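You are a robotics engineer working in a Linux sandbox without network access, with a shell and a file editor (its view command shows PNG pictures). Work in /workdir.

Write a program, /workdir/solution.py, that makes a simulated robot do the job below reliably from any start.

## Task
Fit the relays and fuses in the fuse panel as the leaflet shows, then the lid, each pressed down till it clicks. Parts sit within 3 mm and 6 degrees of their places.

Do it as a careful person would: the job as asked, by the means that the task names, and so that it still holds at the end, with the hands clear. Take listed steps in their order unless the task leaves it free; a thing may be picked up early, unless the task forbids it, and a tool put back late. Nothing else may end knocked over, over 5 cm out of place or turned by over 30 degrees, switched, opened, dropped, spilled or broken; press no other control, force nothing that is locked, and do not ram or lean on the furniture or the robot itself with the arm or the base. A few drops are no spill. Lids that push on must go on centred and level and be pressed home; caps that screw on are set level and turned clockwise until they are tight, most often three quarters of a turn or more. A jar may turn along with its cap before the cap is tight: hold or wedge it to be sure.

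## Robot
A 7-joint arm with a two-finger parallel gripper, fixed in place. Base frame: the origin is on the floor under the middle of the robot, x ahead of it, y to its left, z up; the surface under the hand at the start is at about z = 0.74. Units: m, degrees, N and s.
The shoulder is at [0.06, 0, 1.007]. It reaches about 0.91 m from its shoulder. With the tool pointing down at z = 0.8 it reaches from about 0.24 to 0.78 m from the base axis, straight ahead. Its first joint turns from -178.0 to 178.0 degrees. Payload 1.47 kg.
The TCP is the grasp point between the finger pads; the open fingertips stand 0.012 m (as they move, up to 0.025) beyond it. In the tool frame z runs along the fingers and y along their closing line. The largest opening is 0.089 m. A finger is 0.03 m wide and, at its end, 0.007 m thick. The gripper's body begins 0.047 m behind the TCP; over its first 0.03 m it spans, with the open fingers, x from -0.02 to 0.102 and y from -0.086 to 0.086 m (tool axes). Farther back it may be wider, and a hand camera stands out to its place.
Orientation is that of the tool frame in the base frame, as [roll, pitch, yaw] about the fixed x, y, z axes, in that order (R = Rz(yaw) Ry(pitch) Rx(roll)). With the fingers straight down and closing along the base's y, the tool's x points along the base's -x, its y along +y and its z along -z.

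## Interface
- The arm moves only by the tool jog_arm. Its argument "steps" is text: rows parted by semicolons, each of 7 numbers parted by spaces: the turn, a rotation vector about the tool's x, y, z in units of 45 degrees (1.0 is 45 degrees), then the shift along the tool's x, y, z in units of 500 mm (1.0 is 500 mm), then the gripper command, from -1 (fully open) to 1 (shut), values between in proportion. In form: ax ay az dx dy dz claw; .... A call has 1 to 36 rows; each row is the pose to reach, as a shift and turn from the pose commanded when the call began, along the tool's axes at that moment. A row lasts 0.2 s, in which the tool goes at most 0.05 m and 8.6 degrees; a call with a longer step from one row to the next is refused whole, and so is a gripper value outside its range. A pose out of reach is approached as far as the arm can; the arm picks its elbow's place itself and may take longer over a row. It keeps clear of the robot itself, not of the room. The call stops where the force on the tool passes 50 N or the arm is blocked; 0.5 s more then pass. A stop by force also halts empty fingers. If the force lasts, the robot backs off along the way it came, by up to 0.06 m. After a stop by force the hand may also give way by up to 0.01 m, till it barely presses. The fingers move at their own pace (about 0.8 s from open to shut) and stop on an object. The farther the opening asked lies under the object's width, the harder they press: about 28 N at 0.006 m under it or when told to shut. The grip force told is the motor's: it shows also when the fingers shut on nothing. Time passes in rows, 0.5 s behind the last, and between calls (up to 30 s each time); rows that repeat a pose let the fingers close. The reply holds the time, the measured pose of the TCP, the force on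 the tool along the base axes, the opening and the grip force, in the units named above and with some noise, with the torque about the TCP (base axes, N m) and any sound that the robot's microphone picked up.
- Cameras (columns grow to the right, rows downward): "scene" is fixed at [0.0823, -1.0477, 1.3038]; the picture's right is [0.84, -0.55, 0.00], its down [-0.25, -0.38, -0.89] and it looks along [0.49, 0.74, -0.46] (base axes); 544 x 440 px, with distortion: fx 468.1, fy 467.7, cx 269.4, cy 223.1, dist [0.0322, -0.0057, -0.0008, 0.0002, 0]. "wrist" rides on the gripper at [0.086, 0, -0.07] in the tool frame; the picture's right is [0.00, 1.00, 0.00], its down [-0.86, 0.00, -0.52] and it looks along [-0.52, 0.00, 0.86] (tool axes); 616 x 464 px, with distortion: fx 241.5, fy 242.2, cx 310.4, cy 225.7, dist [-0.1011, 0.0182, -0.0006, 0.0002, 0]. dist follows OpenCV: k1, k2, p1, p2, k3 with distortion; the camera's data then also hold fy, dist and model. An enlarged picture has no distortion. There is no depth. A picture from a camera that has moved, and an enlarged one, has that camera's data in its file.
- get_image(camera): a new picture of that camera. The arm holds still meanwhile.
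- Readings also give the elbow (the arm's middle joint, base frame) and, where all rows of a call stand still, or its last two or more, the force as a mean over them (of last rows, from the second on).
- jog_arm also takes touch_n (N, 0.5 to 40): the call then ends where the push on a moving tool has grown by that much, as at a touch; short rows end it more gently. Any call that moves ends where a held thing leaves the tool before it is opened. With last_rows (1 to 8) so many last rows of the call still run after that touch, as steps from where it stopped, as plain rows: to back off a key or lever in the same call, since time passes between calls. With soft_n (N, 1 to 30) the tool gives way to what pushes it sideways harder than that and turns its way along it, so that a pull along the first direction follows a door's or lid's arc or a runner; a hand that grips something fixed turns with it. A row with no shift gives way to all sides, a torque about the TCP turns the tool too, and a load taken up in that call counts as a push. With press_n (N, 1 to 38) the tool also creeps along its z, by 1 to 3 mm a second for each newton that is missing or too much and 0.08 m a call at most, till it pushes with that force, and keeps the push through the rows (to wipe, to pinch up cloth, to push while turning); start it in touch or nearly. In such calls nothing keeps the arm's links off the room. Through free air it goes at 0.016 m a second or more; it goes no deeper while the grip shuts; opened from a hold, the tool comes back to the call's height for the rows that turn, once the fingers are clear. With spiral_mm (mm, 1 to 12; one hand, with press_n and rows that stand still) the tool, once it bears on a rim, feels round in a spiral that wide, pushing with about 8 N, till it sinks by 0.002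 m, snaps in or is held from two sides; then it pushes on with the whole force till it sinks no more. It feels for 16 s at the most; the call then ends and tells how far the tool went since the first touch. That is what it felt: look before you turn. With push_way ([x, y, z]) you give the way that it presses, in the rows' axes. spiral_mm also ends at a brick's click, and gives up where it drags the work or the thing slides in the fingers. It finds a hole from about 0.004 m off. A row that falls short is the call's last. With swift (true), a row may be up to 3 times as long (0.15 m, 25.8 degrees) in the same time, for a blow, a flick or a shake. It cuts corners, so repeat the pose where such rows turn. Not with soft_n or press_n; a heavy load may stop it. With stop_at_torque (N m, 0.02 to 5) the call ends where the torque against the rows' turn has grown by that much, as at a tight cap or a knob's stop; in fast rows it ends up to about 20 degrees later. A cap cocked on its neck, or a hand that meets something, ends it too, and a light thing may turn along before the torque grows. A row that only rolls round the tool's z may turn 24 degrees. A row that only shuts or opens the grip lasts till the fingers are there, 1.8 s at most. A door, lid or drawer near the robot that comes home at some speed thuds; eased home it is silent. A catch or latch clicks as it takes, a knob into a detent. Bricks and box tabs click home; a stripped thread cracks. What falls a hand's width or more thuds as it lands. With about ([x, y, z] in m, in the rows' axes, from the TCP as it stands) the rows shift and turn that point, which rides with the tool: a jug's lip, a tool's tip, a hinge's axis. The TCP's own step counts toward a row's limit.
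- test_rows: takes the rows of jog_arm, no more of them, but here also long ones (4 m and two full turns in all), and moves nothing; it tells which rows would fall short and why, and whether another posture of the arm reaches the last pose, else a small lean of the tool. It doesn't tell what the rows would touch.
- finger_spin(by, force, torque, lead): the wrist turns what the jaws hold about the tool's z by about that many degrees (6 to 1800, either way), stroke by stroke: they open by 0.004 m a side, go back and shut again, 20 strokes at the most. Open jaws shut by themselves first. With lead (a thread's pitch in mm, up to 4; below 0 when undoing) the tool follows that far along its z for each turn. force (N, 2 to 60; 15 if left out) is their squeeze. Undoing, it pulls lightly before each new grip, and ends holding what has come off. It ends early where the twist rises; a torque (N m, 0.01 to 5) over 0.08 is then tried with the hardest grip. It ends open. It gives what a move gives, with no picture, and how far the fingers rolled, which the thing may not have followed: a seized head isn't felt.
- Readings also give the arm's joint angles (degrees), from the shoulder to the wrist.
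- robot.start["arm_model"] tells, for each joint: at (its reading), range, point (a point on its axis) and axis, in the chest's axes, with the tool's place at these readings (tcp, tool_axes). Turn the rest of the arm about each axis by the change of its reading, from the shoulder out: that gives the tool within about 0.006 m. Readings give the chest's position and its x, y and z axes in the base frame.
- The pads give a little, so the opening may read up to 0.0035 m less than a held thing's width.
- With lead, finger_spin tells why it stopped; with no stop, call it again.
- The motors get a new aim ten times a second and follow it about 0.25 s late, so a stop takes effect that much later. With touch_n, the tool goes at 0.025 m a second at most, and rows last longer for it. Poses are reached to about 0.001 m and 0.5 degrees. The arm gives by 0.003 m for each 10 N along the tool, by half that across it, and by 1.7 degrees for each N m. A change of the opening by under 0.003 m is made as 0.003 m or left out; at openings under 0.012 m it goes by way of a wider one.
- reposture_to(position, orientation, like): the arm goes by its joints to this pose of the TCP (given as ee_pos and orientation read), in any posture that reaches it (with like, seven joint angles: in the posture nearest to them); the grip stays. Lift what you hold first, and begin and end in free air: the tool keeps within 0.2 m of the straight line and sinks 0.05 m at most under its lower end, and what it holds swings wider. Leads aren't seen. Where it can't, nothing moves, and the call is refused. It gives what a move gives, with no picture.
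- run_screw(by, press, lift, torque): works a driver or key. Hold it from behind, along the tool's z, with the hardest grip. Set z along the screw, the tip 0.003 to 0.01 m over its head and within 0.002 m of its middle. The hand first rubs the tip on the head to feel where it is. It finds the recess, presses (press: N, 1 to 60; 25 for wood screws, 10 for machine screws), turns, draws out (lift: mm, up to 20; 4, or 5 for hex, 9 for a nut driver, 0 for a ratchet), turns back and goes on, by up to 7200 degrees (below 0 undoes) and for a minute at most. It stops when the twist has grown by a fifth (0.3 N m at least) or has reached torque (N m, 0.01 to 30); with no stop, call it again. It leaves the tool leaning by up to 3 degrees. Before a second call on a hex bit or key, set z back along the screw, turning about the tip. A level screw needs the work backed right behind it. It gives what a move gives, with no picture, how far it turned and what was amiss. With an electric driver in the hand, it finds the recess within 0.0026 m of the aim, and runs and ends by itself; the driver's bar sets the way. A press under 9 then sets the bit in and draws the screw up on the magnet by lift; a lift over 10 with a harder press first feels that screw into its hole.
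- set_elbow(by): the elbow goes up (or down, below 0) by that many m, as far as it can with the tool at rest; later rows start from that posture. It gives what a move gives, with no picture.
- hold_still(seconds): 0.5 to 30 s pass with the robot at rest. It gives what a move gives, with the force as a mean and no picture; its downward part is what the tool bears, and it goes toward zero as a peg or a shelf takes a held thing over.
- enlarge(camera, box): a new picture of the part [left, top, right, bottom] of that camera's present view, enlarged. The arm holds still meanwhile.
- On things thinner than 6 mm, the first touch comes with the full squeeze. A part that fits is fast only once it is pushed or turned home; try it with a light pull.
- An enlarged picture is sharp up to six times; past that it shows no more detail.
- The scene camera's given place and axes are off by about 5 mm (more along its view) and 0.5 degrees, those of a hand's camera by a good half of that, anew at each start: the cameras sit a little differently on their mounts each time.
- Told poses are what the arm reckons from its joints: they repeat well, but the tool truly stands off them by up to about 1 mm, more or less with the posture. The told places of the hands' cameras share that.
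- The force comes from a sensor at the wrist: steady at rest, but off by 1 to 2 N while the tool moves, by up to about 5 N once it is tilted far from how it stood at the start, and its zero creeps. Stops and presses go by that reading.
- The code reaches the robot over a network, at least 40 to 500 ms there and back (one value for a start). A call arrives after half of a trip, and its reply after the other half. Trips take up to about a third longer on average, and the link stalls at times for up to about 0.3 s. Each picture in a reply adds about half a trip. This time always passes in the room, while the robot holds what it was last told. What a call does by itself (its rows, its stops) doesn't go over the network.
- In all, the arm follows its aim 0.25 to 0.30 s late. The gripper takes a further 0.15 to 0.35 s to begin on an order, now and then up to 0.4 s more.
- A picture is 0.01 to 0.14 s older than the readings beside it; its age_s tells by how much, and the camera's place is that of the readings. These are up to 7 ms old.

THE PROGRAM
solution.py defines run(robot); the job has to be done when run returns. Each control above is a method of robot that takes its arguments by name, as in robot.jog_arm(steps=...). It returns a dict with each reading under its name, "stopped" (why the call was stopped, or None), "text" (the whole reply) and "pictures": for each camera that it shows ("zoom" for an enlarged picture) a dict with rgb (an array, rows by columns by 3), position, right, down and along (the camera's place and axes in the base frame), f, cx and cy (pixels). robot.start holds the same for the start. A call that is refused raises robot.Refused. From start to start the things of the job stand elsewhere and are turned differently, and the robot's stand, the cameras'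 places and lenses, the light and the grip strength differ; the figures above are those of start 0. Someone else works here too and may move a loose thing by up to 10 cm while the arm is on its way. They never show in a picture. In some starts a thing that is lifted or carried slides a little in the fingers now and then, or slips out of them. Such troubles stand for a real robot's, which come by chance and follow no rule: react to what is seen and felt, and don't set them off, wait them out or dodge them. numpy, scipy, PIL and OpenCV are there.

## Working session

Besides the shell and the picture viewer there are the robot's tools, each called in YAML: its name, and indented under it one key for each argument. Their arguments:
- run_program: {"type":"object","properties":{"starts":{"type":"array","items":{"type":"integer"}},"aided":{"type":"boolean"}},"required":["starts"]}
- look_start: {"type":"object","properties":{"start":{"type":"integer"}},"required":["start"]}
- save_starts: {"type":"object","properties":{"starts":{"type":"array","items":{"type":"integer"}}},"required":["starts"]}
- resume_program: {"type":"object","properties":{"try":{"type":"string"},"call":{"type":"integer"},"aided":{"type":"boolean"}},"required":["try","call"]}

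Start 0 reads:
time: 0.0
ee_pos: [0.4484, -0.1146, 1.0557]
orientation: [179.9, 0.0, 179.8]
ft_force: [0.0, 0.0, 0.0]
moment: [0.0, 0.0, 0.0]
width: 0.0887
grip_force: 0.0
joint angles: [-100.8, -43.2, 60.1, 114.8, 36.5, 90.4, 131.3]
elbow: [0.139, 0.17, 1.238]
chest position: [-0.0002, -0.0, 1.007]
chest axes: [[1.0, 0.0004, 0.0], [-0.0004, 1.0, 0.0], [0.0, 0.0, 1.0]]
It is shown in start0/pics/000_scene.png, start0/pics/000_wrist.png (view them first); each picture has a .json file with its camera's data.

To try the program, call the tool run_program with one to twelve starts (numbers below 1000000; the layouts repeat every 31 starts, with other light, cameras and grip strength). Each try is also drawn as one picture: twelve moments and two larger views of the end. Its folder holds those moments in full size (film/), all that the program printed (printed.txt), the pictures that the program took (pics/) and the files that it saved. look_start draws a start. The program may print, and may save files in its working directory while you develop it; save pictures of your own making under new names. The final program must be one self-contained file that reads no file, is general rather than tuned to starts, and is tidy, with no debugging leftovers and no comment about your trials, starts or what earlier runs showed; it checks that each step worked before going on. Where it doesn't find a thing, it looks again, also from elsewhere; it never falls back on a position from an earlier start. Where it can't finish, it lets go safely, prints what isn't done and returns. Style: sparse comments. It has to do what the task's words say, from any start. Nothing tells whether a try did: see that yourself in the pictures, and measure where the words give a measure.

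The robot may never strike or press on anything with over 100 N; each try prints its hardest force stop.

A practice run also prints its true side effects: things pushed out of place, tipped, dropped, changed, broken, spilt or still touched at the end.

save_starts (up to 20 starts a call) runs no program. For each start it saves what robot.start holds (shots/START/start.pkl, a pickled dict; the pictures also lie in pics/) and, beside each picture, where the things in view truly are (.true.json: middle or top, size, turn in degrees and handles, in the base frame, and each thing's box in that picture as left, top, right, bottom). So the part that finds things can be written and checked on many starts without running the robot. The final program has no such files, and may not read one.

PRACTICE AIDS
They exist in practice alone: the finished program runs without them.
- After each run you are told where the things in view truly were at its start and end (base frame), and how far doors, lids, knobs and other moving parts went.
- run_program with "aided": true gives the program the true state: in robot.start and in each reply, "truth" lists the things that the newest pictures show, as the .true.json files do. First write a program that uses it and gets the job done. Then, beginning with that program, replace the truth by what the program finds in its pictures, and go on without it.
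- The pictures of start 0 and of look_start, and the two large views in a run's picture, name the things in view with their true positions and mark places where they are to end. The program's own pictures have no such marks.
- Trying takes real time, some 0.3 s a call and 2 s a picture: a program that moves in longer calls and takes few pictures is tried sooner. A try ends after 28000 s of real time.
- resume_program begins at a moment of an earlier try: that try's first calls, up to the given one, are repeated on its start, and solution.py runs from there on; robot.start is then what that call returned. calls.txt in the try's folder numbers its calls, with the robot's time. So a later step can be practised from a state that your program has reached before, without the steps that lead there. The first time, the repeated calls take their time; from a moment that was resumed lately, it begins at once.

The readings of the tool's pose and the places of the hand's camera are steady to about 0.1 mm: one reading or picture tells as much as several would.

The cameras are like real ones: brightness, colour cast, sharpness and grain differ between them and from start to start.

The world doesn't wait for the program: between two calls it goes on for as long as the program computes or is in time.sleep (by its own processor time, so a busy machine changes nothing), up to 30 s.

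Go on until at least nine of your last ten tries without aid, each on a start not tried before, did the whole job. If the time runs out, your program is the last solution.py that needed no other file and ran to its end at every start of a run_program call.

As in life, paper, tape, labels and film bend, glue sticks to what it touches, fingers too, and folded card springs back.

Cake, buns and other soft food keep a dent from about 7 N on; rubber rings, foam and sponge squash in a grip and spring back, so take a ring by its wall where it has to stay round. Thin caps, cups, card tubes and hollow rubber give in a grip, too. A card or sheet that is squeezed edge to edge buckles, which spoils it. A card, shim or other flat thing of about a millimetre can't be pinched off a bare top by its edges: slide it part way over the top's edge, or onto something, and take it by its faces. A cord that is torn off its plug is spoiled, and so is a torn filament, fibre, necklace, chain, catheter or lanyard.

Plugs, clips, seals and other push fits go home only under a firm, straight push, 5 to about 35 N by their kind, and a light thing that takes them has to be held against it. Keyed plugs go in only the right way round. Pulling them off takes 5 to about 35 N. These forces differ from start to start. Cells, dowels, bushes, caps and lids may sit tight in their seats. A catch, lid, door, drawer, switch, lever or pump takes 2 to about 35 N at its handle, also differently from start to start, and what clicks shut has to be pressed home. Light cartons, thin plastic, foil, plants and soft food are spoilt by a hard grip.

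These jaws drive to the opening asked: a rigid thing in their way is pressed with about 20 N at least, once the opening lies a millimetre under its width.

```bash
cd /workdir; ls -laR . | head -50; cat start0/pics/*.json; nproc; python3 -c "import cv2, scipy, numpy; print(cv2.__version__, scipy.__version__, numpy.__version__)"
```

```text
.:
total 16
drwxr-xr-x  4 agent agent 4096 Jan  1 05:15 .
drwxr-xr-x 22 root  root  4096 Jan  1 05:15 ..
drwxr-xr-x  2 agent agent 4096 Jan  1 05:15 pics
drwxr-xr-x  3 agent agent 4096 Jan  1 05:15 start0

./pics:
total 8
drwxr-xr-x 2 agent agent 4096 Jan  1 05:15 .
drwxr-xr-x 4 agent agent 4096 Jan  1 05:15 ..

./start0:
total 12
drwxr-xr-x 3 agent agent 4096 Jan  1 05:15 .
drwxr-xr-x 4 agent agent 4096 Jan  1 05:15 ..
drwxr-xr-x 2 agent agent 4096 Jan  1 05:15 pics

./start0/pics:
total 736
drwxr-xr-x 2 agent agent   4096 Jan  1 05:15 .
drwxr-xr-x 3 agent agent   4096 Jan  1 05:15 ..
-rw-r--r-- 1 agent agent    278 Jan  1  1970 000_scene.json
-rw-r--r-- 1 agent agent 363757 Jan  1  1970 000_scene.png
-rw-r--r-- 1 agent agent    276 Jan  1  1970 000_wrist.json
-rw-r--r-- 1 agent agent 371350 Jan  1  1970 000_wrist.png
{"position": [0.0823, -1.0477, 1.3038], "right": [0.8365, -0.5479, 0.0], "down": [-0.2507, -0.3828, -0.8892], "along": [0.4872, 0.7438, -0.4576], "f": 468.1, "cx": 269.4, "cy": 223.1, "fy": 467.7, "dist": [0.0322, -0.0057, -0.0008, 0.0002, 0], "model": "radial", "age_s": 0.105}{"position": [0.3615, -0.1141, 1.1263], "right": [0.0045, 1.0, 0.0019], "down": [0.8568, -0.0049, 0.5155], "along": [0.5155, -0.0007, -0.8568], "f": 241.5, "cx": 310.4, "cy": 225.7, "fy": 242.2, "dist": [-0.1011, 0.0182, -0.0006, 0.0002, 0], "model": "radial", "age_s": 0.045}2
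4.12.0 1.16.1 2.3.5
```

View /workdir/start0/pics/000_scene.png

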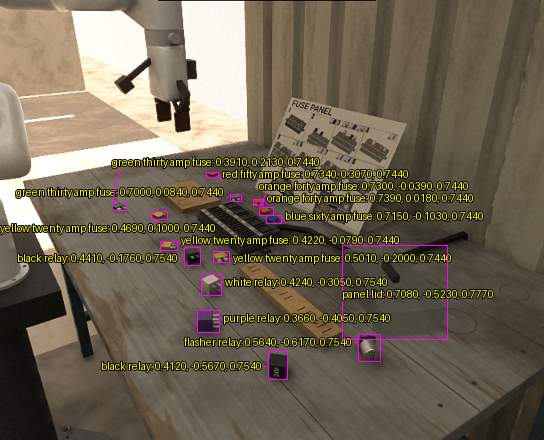

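View /workdir/start0/pics/000_wrist.png

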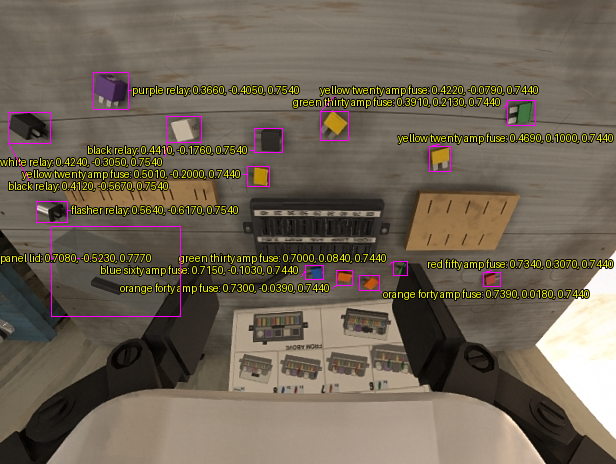

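save_starts:
  starts: [0,1,2,3,4,5,6,7,8,9,10,11,12,13,14,15,16,17,18,19]

```text
shots/0: start.pkl, pics/000_scene.true.json, pics/000_wrist.true.json
shots/1: start.pkl, pics/000_scene.true.json, pics/000_wrist.true.json
shots/2: start.pkl, pics/000_scene.true.json, pics/000_wrist.true.json
shots/3: start.pkl, pics/000_scene.true.json, pics/000_wrist.true.json
shots/4: start.pkl, pics/000_scene.true.json, pics/000_wrist.true.json
shots/5: start.pkl, pics/000_scene.true.json, pics/000_wrist.true.json
shots/6: start.pkl, pics/000_scene.true.json, pics/000_wrist.true.json
shots/7: start.pkl, pics/000_scene.true.json, pics/000_wrist.true.json
shots/8: start.pkl, pics/000_scene.true.json, pics/000_wrist.true.json
shots/9: start.pkl, pics/000_scene.true.json, pics/000_wrist.true.json
shots/10: start.pkl, pics/000_scene.true.json, pics/000_wrist.true.json
shots/11: start.pkl, pics/000_scene.true.json, pics/000_wrist.true.json
shots/12: start.pkl, pics/000_scene.true.json, pics/000_wrist.true.json
shots/13: start.pkl, pics/000_scene.true.json, pics/000_wrist.true.json
shots/14: start.pkl, pics/000_scene.true.json, pics/000_wrist.true.json
shots/15: start.pkl, pics/000_scene.true.json, pics/000_wrist.true.json
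shots/16: start.pkl, pics/000_scene.true.json, pics/000_wrist.true.json
shots/17: start.pkl, pics/000_scene.true.json, pics/000_wrist.true.json
shots/18: start.pkl, pics/000_scene.true.json, pics/000_wrist.true.json
shots/19: start.pkl, pics/000_scene.true.json, pics/000_wrist.true.json
```

look_start:
  start: 1

```text
time: 0.0
ee_pos: [0.3796, -0.0956, 1.0786]
orientation: [-180.0, 0.0, -180.0]
ft_force: [0.0, 0.0, 0.0]
moment: [0.0, 0.0, 0.0]
width: 0.0888
grip_force: 0.1
joint angles: [-91.1, -51.5, 45.8, 122.3, 34.4, 97.3, 126.5]
elbow: [0.1019, 0.2058, 1.218]
chest position: [-0.0002, 0.0, 1.007]
chest axes: [[1.0, 0.0004, 0.0], [-0.0004, 1.0, 0.0], [0.0, 0.0, 1.0]]
pictures: runs/002_start1/pics/000_scene.png, runs/002_start1/pics/000_wrist.png
```

```bash
cd /workdir; ls -R shots/0 runs; cat shots/0/pics/000_wrist.true.json; echo; cat shots/0/pics/000_scene.true.json; python3 -c "
import pickle
d=pickle.load(open('shots/0/start.pkl','rb'))
for k,v in d.items():
    if k=='pictures':
        for c,p in v.items(): print(c,{a:(b if a!='rgb' else b.shape) for a,b in p.items()})
    else: print(k,repr(v))
"
```

```text
runs:
002_start1

runs/002_start1:
pics

runs/002_start1/pics:
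000_scene.json
000_scene.png
000_wrist.json
000_wrist.png

shots/0:
pics
start.pkl

shots/0/pics:
000_scene.json
000_scene.png
000_scene.true.json
000_wrist.json
000_wrist.png
000_wrist.true.json
{"time_s": 0.0, "things": [{"name": "blue sixty amp fuse", "centre": [0.715, -0.103, 0.744], "size": [0.009, 0.029, 0.034], "yaw": -80.0, "tilt": 90, "foot_top_z": [0.74, 0.749], "box": [305, 265, 323, 279]}, {"name": "yellow twenty amp fuse", "centre": [0.501, -0.2, 0.744], "size": [0.009, 0.029, 0.034], "yaw": -100.0, "tilt": 90, "foot_top_z": [0.74, 0.749], "box": [247, 166, 269, 186]}, {"name": "orange forty amp fuse", "centre": [0.739, 0.018, 0.744], "size": [0.009, 0.029, 0.034], "yaw": -123.0, "tilt": 90, "foot_top_z": [0.74, 0.749], "box": [359, 275, 379, 290]}, {"name": "green thirty amp fuse", "centre": [0.7, 0.084, 0.744], "size": [0.009, 0.029, 0.034], "yaw": -114.0, "tilt": 90, "foot_top_z": [0.74, 0.749], "box": [393, 261, 407, 275]}, {"name": "yellow twenty amp fuse", "centre": [0.469, 0.1, 0.744], "size": [0.009, 0.029, 0.034], "yaw": 17.0, "tilt": 90, "foot_top_z": [0.74, 0.749], "box": [429, 146, 450, 171]}, {"name": "red fifty amp fuse", "centre": [0.734, 0.307, 0.744], "size": [0.009, 0.029, 0.034], "yaw": 115.0, "tilt": 90, "foot_top_z": [0.74, 0.749], "box": [483, 272, 500, 286]}, {"name": "green thirty amp fuse", "centre": [0.391, 0.213, 0.744], "size": [0.009, 0.029, 0.034], "yaw": -75.0, "tilt": 90, "foot_top_z": [0.74, 0.749], "box": [507, 100, 535, 125]}, {"name": "yellow twenty amp fuse", "centre": [0.422, -0.079, 0.744], "size": [0.009, 0.029, 0.034], "yaw": -36.0, "tilt": 90, "foot_top_z": [0.74, 0.749], "box": [320, 111, 348, 140]}, {"name": "orange forty amp fuse", "centre": [0.73, -0.039, 0.744], "size": [0.009, 0.029, 0.034], "yaw": -11.0, "tilt":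 90, "foot_top_z": [0.74, 0.749], "box": [336, 270, 352, 285]}, {"name": "black relay", "centre": [0.441, -0.176, 0.754], "size": [0.028, 0.028, 0.038], "yaw": -94.0, "tilt": 90, "foot_top_z": [0.74, 0.768], "box": [254, 128, 282, 152]}, {"name": "white relay", "centre": [0.424, -0.305, 0.754], "size": [0.028, 0.028, 0.038], "yaw": -81.0, "tilt": 90, "foot_top_z": [0.74, 0.768], "box": [166, 116, 201, 142]}, {"name": "black relay", "centre": [0.412, -0.567, 0.754], "size": [0.028, 0.028, 0.038], "yaw": -133.0, "tilt": 90, "foot_top_z": [0.74, 0.768], "box": [8, 112, 50, 143]}, {"name": "purple relay", "centre": [0.366, -0.405, 0.754], "size": [0.028, 0.028, 0.038], "yaw": -31.0, "tilt": 90, "foot_top_z": [0.74, 0.768], "box": [93, 72, 128, 109]}, {"name": "flasher relay", "centre": [0.564, -0.617, 0.754], "size": [0.028, 0.028, 0.043], "yaw": -115.0, "tilt": 92, "foot_top_z": [0.739, 0.769], "box": [36, 201, 67, 222]}, {"name": "panel lid", "centre": [0.708, -0.523, 0.777], "size": [0.227, 0.119, 0.074], "yaw": -114.0, "tilt": 0, "foot_top_z": [0.74, 0.813], "box": [51, 226, 180, 316]}]}
{"time_s": 0.0, "things": [{"name": "blue sixty amp fuse", "centre": [0.715, -0.103, 0.744], "size": [0.009, 0.029, 0.034], "yaw": -80.0, "tilt": 90, "foot_top_z": [0.74, 0.749], "box": [266, 215, 281, 223]}, {"name": "yellow twenty amp fuse", "centre": [0.501, -0.2, 0.744], "size": [0.009, 0.029, 0.034], "yaw": -100.0, "tilt": 90, "foot_top_z": [0.74, 0.749], "box": [213, 251, 229, 262]}, {"name": "orange forty amp fuse", "centre": [0.739, 0.018, 0.744], "size": [0.009, 0.029, 0.034], "yaw": -123.0, "tilt": 90, "foot_top_z": [0.74, 0.749], "box": [253, 199, 263, 205]}, {"name": "green thirty amp fuse", "centre": [0.7, 0.084, 0.744], "size": [0.009, 0.029, 0.034], "yaw": -114.0, "tilt":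 90, "foot_top_z": [0.74, 0.749], "box": [230, 194, 241, 201]}, {"name": "yellow twenty amp fuse", "centre": [0.469, 0.1, 0.744], "size": [0.009, 0.029, 0.034], "yaw": 17.0, "tilt": 90, "foot_top_z": [0.74, 0.749], "box": [151, 211, 167, 219]}, {"name": "red fifty amp fuse", "centre": [0.734, 0.307, 0.744], "size": [0.009, 0.029, 0.034], "yaw": 115.0, "tilt": 90, "foot_top_z": [0.74, 0.749], "box": [206, 172, 218, 177]}, {"name": "green thirty amp fuse", "centre": [0.391, 0.213, 0.744], "size": [0.009, 0.029, 0.034], "yaw": -75.0, "tilt": 90, "foot_top_z": [0.74, 0.749], "box": [112, 202, 126, 210]}, {"name": "yellow twenty amp fuse", "centre": [0.422, -0.079, 0.744], "size": [0.009, 0.029, 0.034], "yaw": -36.0, "tilt": 90, "foot_top_z": [0.74, 0.749], "box": [160, 241, 177, 250]}, {"name": "orange forty amp fuse", "centre": [0.73, -0.039, 0.744], "size": [0.009, 0.029, 0.034], "yaw": -11.0, "tilt": 90, "foot_top_z": [0.74, 0.749], "box": [259, 207, 273, 215]}, {"name": "black relay", "centre": [0.441, -0.176, 0.754], "size": [0.028, 0.028, 0.038], "yaw": -94.0, "tilt": 90, "foot_top_z": [0.74, 0.768], "box": [184, 247, 200, 265]}, {"name": "white relay", "centre": [0.424, -0.305, 0.754], "size": [0.028, 0.028, 0.038], "yaw": -81.0, "tilt": 90, "foot_top_z": [0.74, 0.768], "box": [201, 274, 221, 295]}, {"name": "black relay", "centre": [0.412, -0.567, 0.754], "size": [0.028, 0.028, 0.038], "yaw": -133.0, "tilt": 90, "foot_top_z": [0.74, 0.768], "box": [268, 351, 287, 379]}, {"name": "purple relay", "centre": [0.366, -0.405, 0.754], "size": [0.028, 0.028, 0.038], "yaw": -31.0, "tilt": 90, "foot_top_z": [0.74, 0.768], "box": [197, 310, 219, 332]}, {"name": "flasher relay", "centre": [0.564, -0.617, 0.754], "size": [0.028, 0.028, 0.043], "yaw": -115.0, "tilt": 92, "foot_top_z":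 [0.739, 0.769], "box": [358, 334, 380, 361]}, {"name": "panel lid", "centre": [0.708, -0.523, 0.777], "size": [0.227, 0.119, 0.074], "yaw": -114.0, "tilt": 0, "foot_top_z": [0.74, 0.813], "box": [342, 245, 447, 339]}]}stopped None
text 'time: 0.0\nee_pos: [0.4484, -0.1146, 1.0557]\norientation: [179.9, 0.0, 179.8]\nft_force: [0.0, 0.0, 0.0]\nmoment: [0.0, 0.0, 0.0]\nwidth: 0.0887\ngrip_force: 0.0\njoint angles: [-100.8, -43.2, 60.1, 114.8, 36.5, 90.4, 131.3]\nelbow: [0.139, 0.17, 1.238]\nchest position: [-0.0002, -0.0, 1.007]\nchest axes: [[1.0, 0.0004, 0.0], [-0.0004, 1.0, 0.0], [0.0, 0.0, 1.0]]'
time 0.0
ee_pos [0.4484, -0.1146, 1.0557]
orientation [179.9, 0.0, 179.8]
ft_force [0.0, 0.0, 0.0]
moment [0.0, 0.0, 0.0]
width 0.0887
grip_force 0.0
joint angles [-100.8, -43.2, 60.1, 114.8, 36.5, 90.4, 131.3]
elbow [0.139, 0.17, 1.238]
chest position [-0.0002, -0.0, 1.007]
chest axes [[1.0, 0.0004, 0.0], [-0.0004, 1.0, 0.0], [0.0, 0.0, 1.0]]
scene {'position': array([ 0.0823, -1.0477,  1.3038]), 'right': array([ 0.8365, -0.5479,  0.    ]), 'down': array([-0.2507, -0.3828, -0.8892]), 'along': array([ 0.4872,  0.7438, -0.4576]), 'f': 468.1, 'cx': 269.4, 'cy': 223.1, 'fy': 467.7, 'dist': array([ 0.0322, -0.0057, -0.0008,  0.0002,  0.    ]), 'model': 'radial', 'age_s': 0.105, 'rgb': (440, 544, 3)}
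wrist {'position': array([ 0.3615, -0.1141,  1.1263]), 'right': array([0.0045, 1.    , 0.0019]), 'down': array([ 0.8568, -0.0049,  0.5155]), 'along': array([ 5.155e-01, -7.000e-04, -8.568e-01]), 'f': 241.5, 'cx': 310.4, 'cy': 225.7, 'fy': 242.2, 'dist': array([-0.1011,  0.0182, -0.0006,  0.0002,  0.    ]), 'model': 'radial', 'age_s': 0.045, 'rgb': (464, 616, 3)}
arm_model {'at': [-100.82, -43.23, 60.1, 114.76, 36.46, 90.37, 131.34], 'range': [[-175.0, 175.0], [-116.0, 118.0], [-175.0, 175.0], [-3.0, 181.0], [-175.0, 175.0], [-95.0, 178.0], [-175.0, 175.0]], 'point': [[0.06, 0.0, 0.0], [0.06, 0.0, 0.0], [0.0977, 0.1971, 0.2135], [0.1388, 0.1698, 0.2314], [0.3985, -0.0578, 0.2954], [0.3985, -0.0578, 0.2954], [0.4484, -0.1149, 0.1983]], 'axis': [[0.0, 0.0, 1.0], [0.9822, -0.1878, 0.0], [0.1286, 0.6727, 0.7286], [0.6082, 0.5268, -0.5938], [0.6574, -0.7535, 0.0049], [0.7535, 0.6574, 0.0006], [-0.0005, 0.0016, -1.0]], 'slides': [False, False, False, False, False, False, False], 'tcp': [0.4483, -0.1146, 0.0485], 'tool_axes': [[-1.0, 0.0042, 0.0006], [0.0042, 1.0, 0.0016], [-0.0005, 0.0016, -1.0]]}
```

View /workdir/runs/002_start1/pics/000_scene.png

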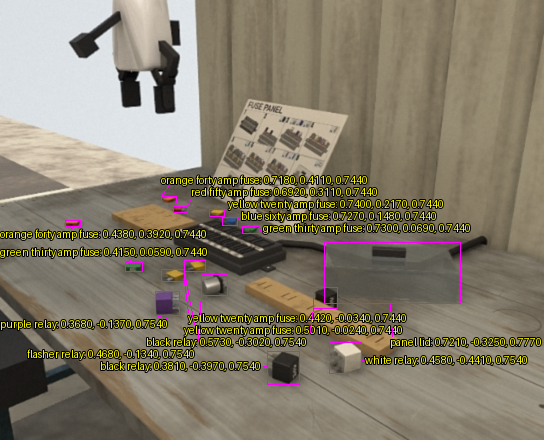

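View /workdir/runs/002_start1/pics/000_wrist.png

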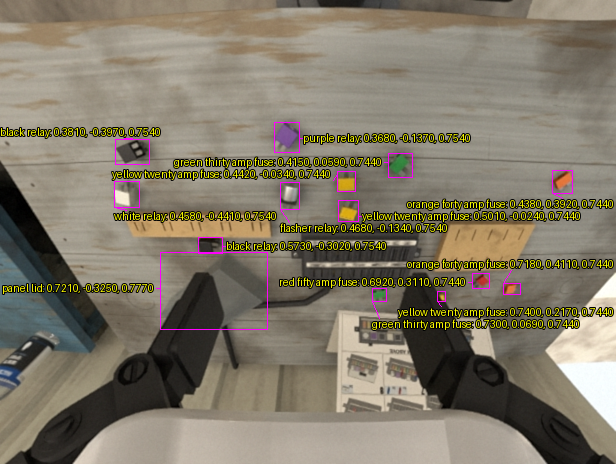

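```bash
cd /workdir; cat > mont.py <<'E'
import sys, cv2, numpy as np
def mont(files, out, cols=3, scale=1.0):
    ims=[cv2.imread(f) if isinstance(f,str) else f for f in files]
    ims=[cv2.resize(i,None,fx=scale,fy=scale,interpolation=cv2.INTER_AREA if scale<1 else cv2.INTER_CUBIC) for i in ims]
    h=max(i.shape[0] for i in ims); w=max(i.shape[1] for i in ims)
    rows=(len(ims)+cols-1)//cols
    M=np.zeros((rows*h,cols*w,3),np.uint8)
    for k,i in enumerate(ims):
        M[k//cols*h:k//cols*h+i.shape[0],k%cols*w:k%cols*w+i.shape[1]]=i
    cv2.imwrite(out,M)
if __name__=='__main__':
    mont(sys.argv[4:],sys.argv[1],int(sys.argv[2]),float(sys.argv[3]))
E
mkdir -p v; python3 mont.py v/a.png 3 1 shots/{0,2,3,4,5,6,7,8,9}/pics/000_wrist.png;  python3 mont.py v/b.png 3 1 shots/{0,2,3,4,5,6,7,8,9}/pics/000_scene.png
```

```text
(no output)
```

View /workdir/v/a.png

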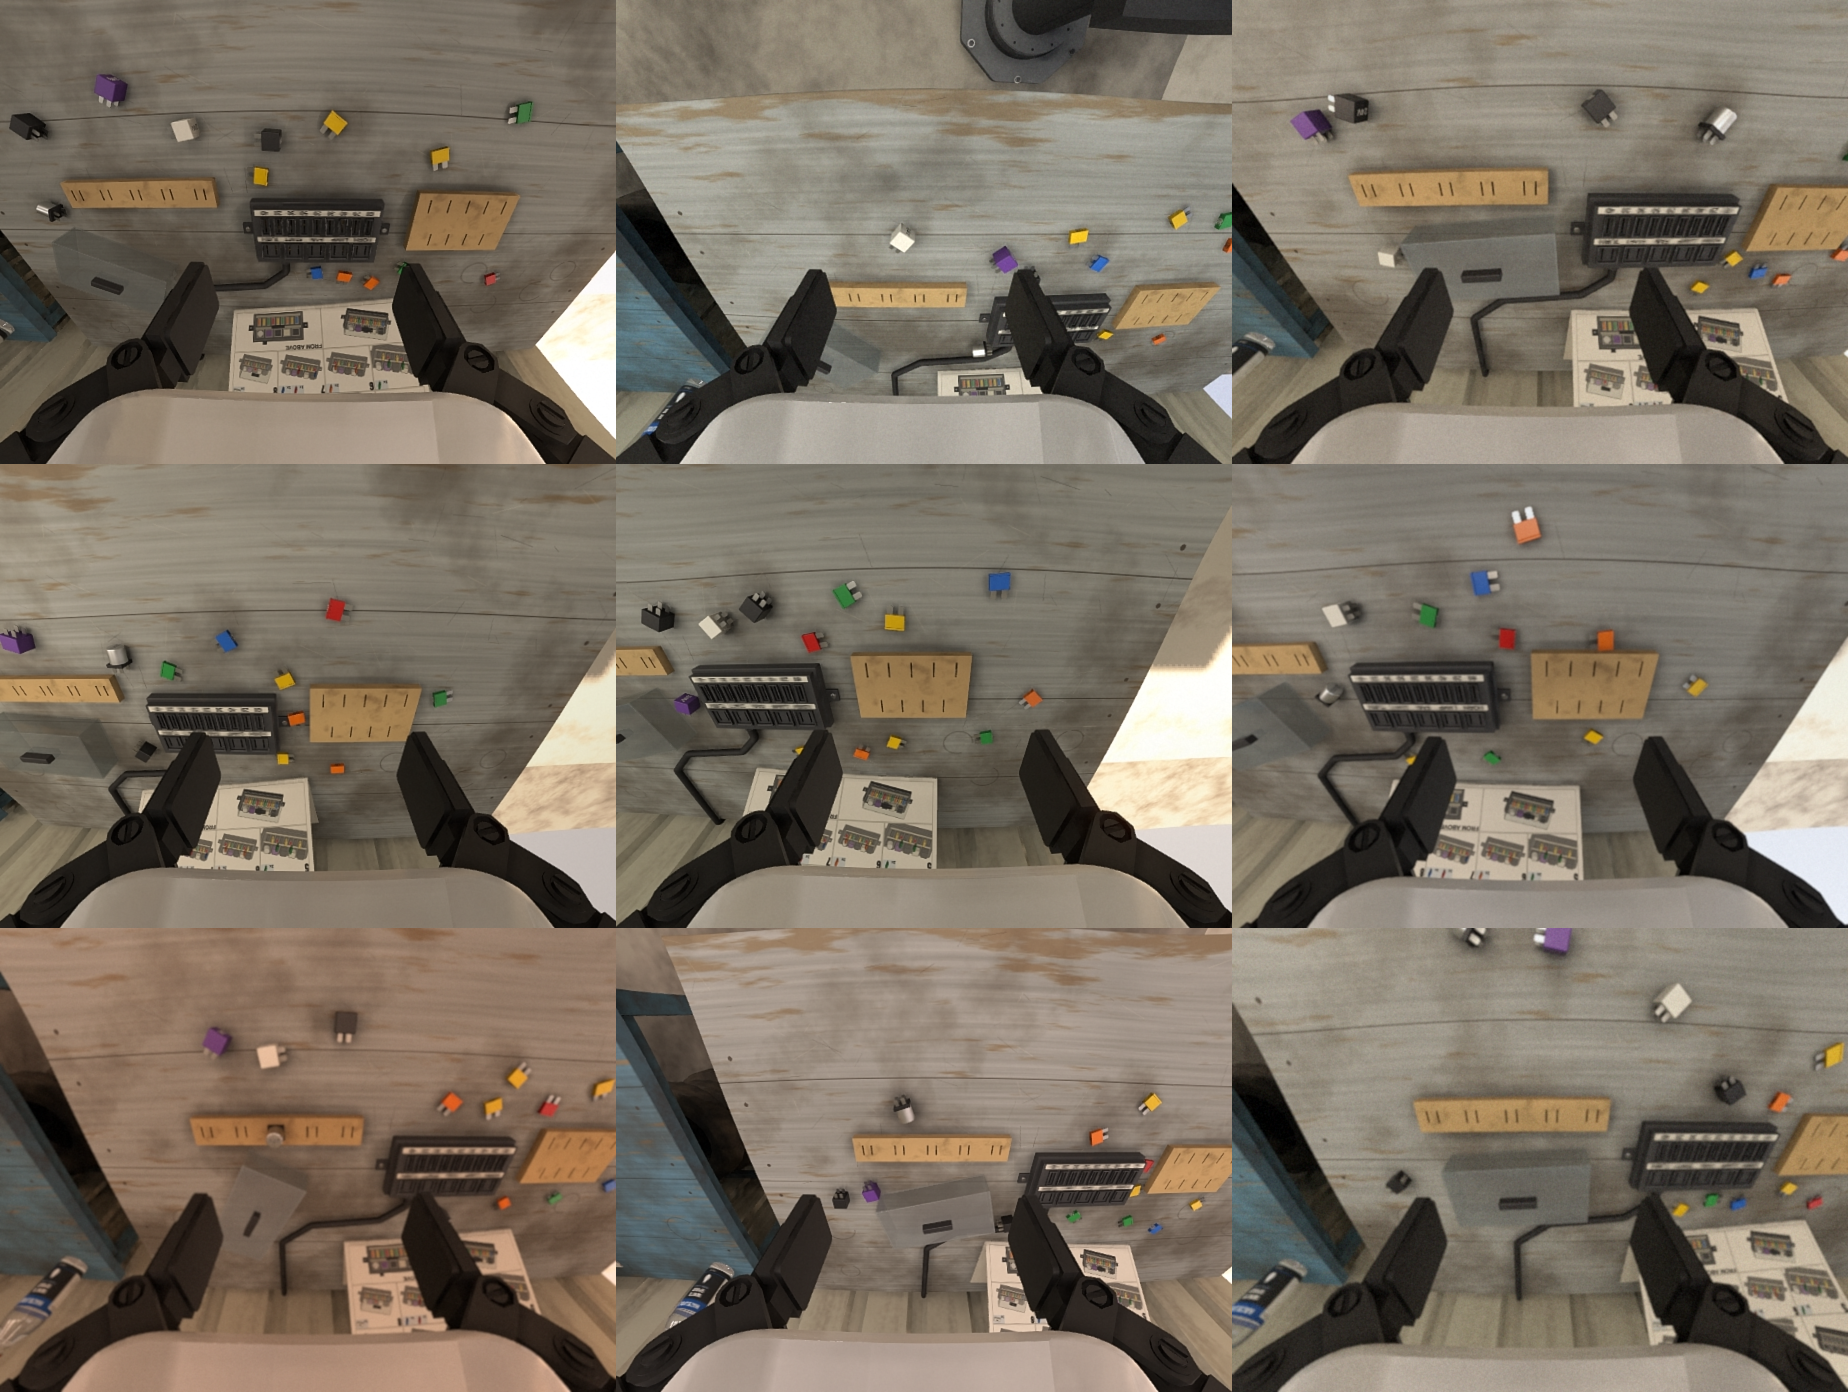

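View /workdir/v/b.png

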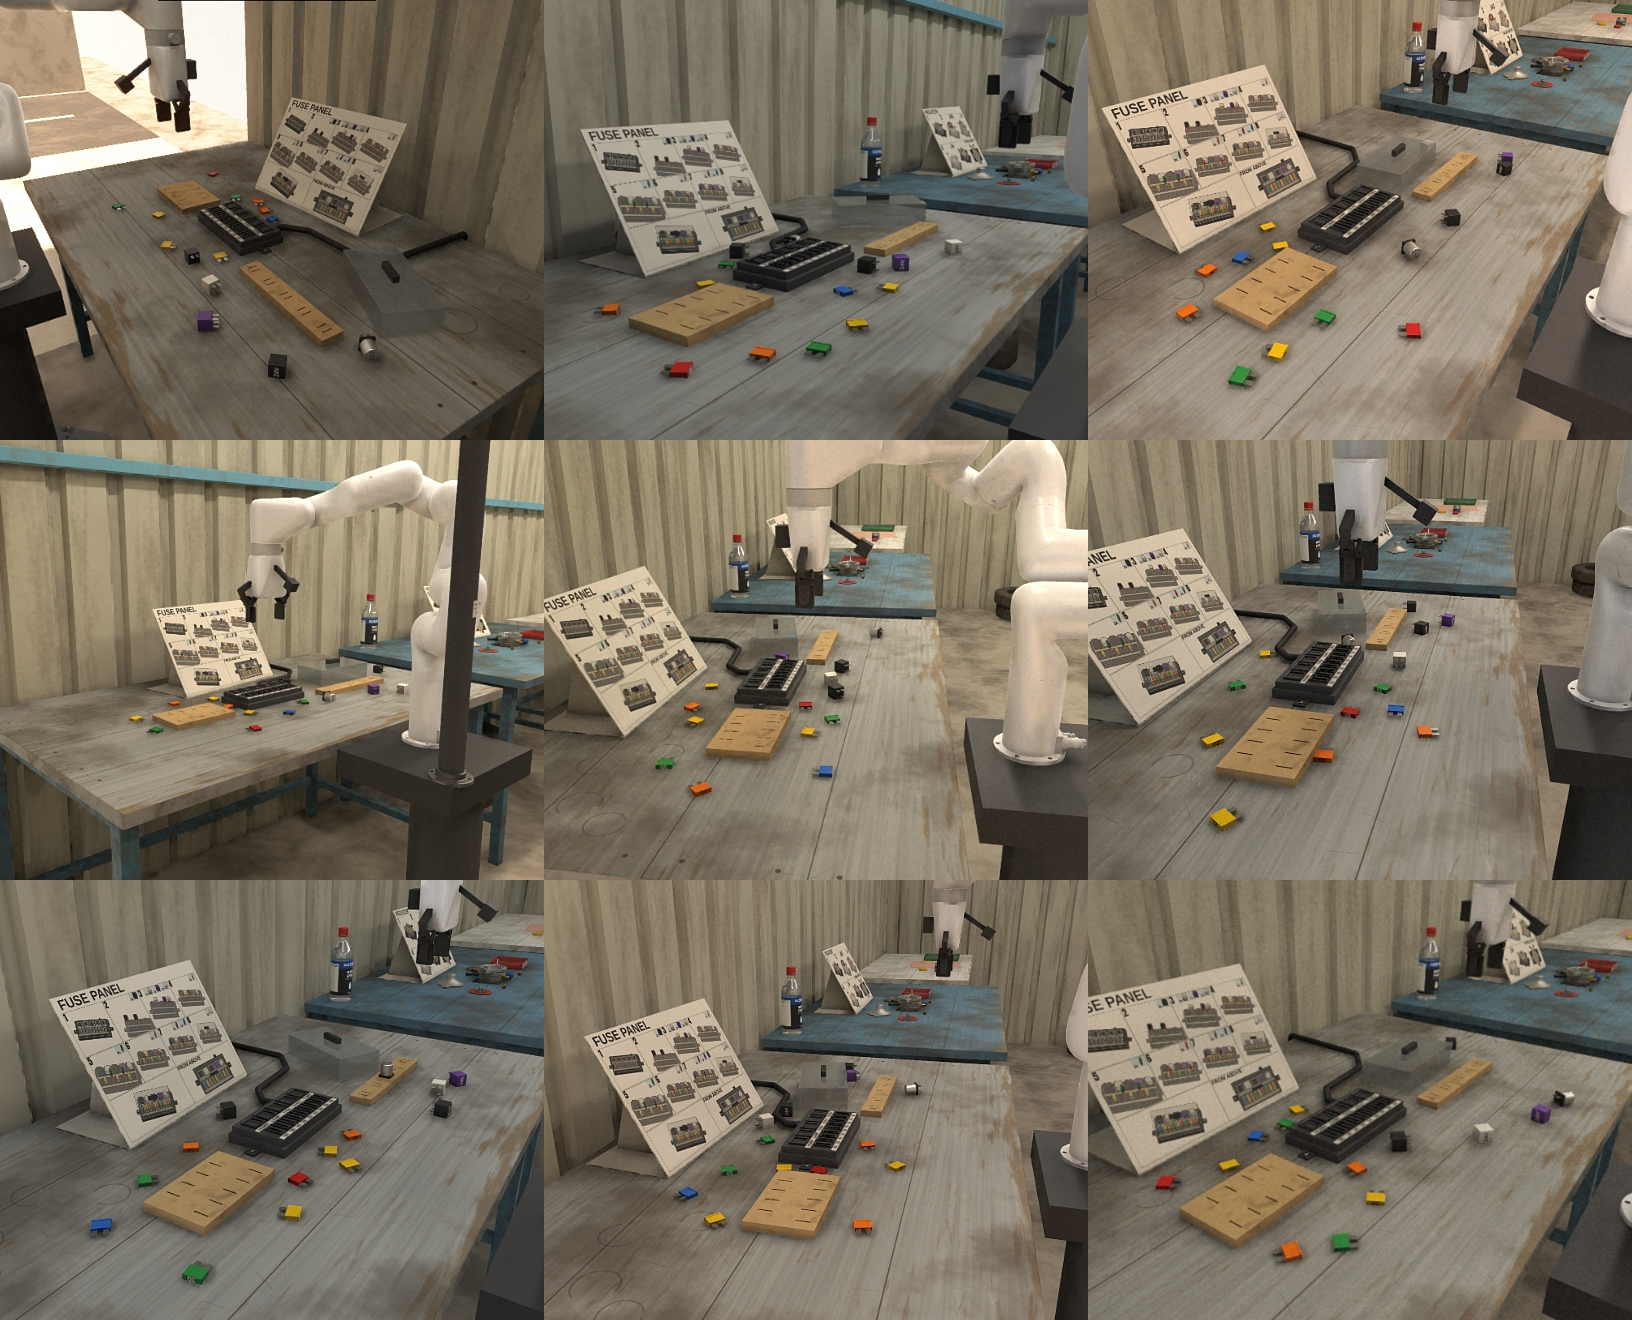

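save_starts:
  starts: [20,21,22,23,24,25,26,27,28,29,30,31,32]

```text
shots/20: start.pkl, pics/000_scene.true.json, pics/000_wrist.true.json
shots/21: start.pkl, pics/000_scene.true.json, pics/000_wrist.true.json
shots/22: start.pkl, pics/000_scene.true.json, pics/000_wrist.true.json
shots/23: start.pkl, pics/000_scene.true.json, pics/000_wrist.true.json
shots/24: start.pkl, pics/000_scene.true.json, pics/000_wrist.true.json
shots/25: start.pkl, pics/000_scene.true.json, pics/000_wrist.true.json
shots/26: start.pkl, pics/000_scene.true.json, pics/000_wrist.true.json
shots/27: start.pkl, pics/000_scene.true.json, pics/000_wrist.true.json
shots/28: start.pkl, pics/000_scene.true.json, pics/000_wrist.true.json
shots/29: start.pkl, pics/000_scene.true.json, pics/000_wrist.true.json
shots/30: start.pkl, pics/000_scene.true.json, pics/000_wrist.true.json
shots/31: start.pkl, pics/000_scene.true.json, pics/000_wrist.true.json
shots/32: start.pkl, pics/000_scene.true.json, pics/000_wrist.true.json
```

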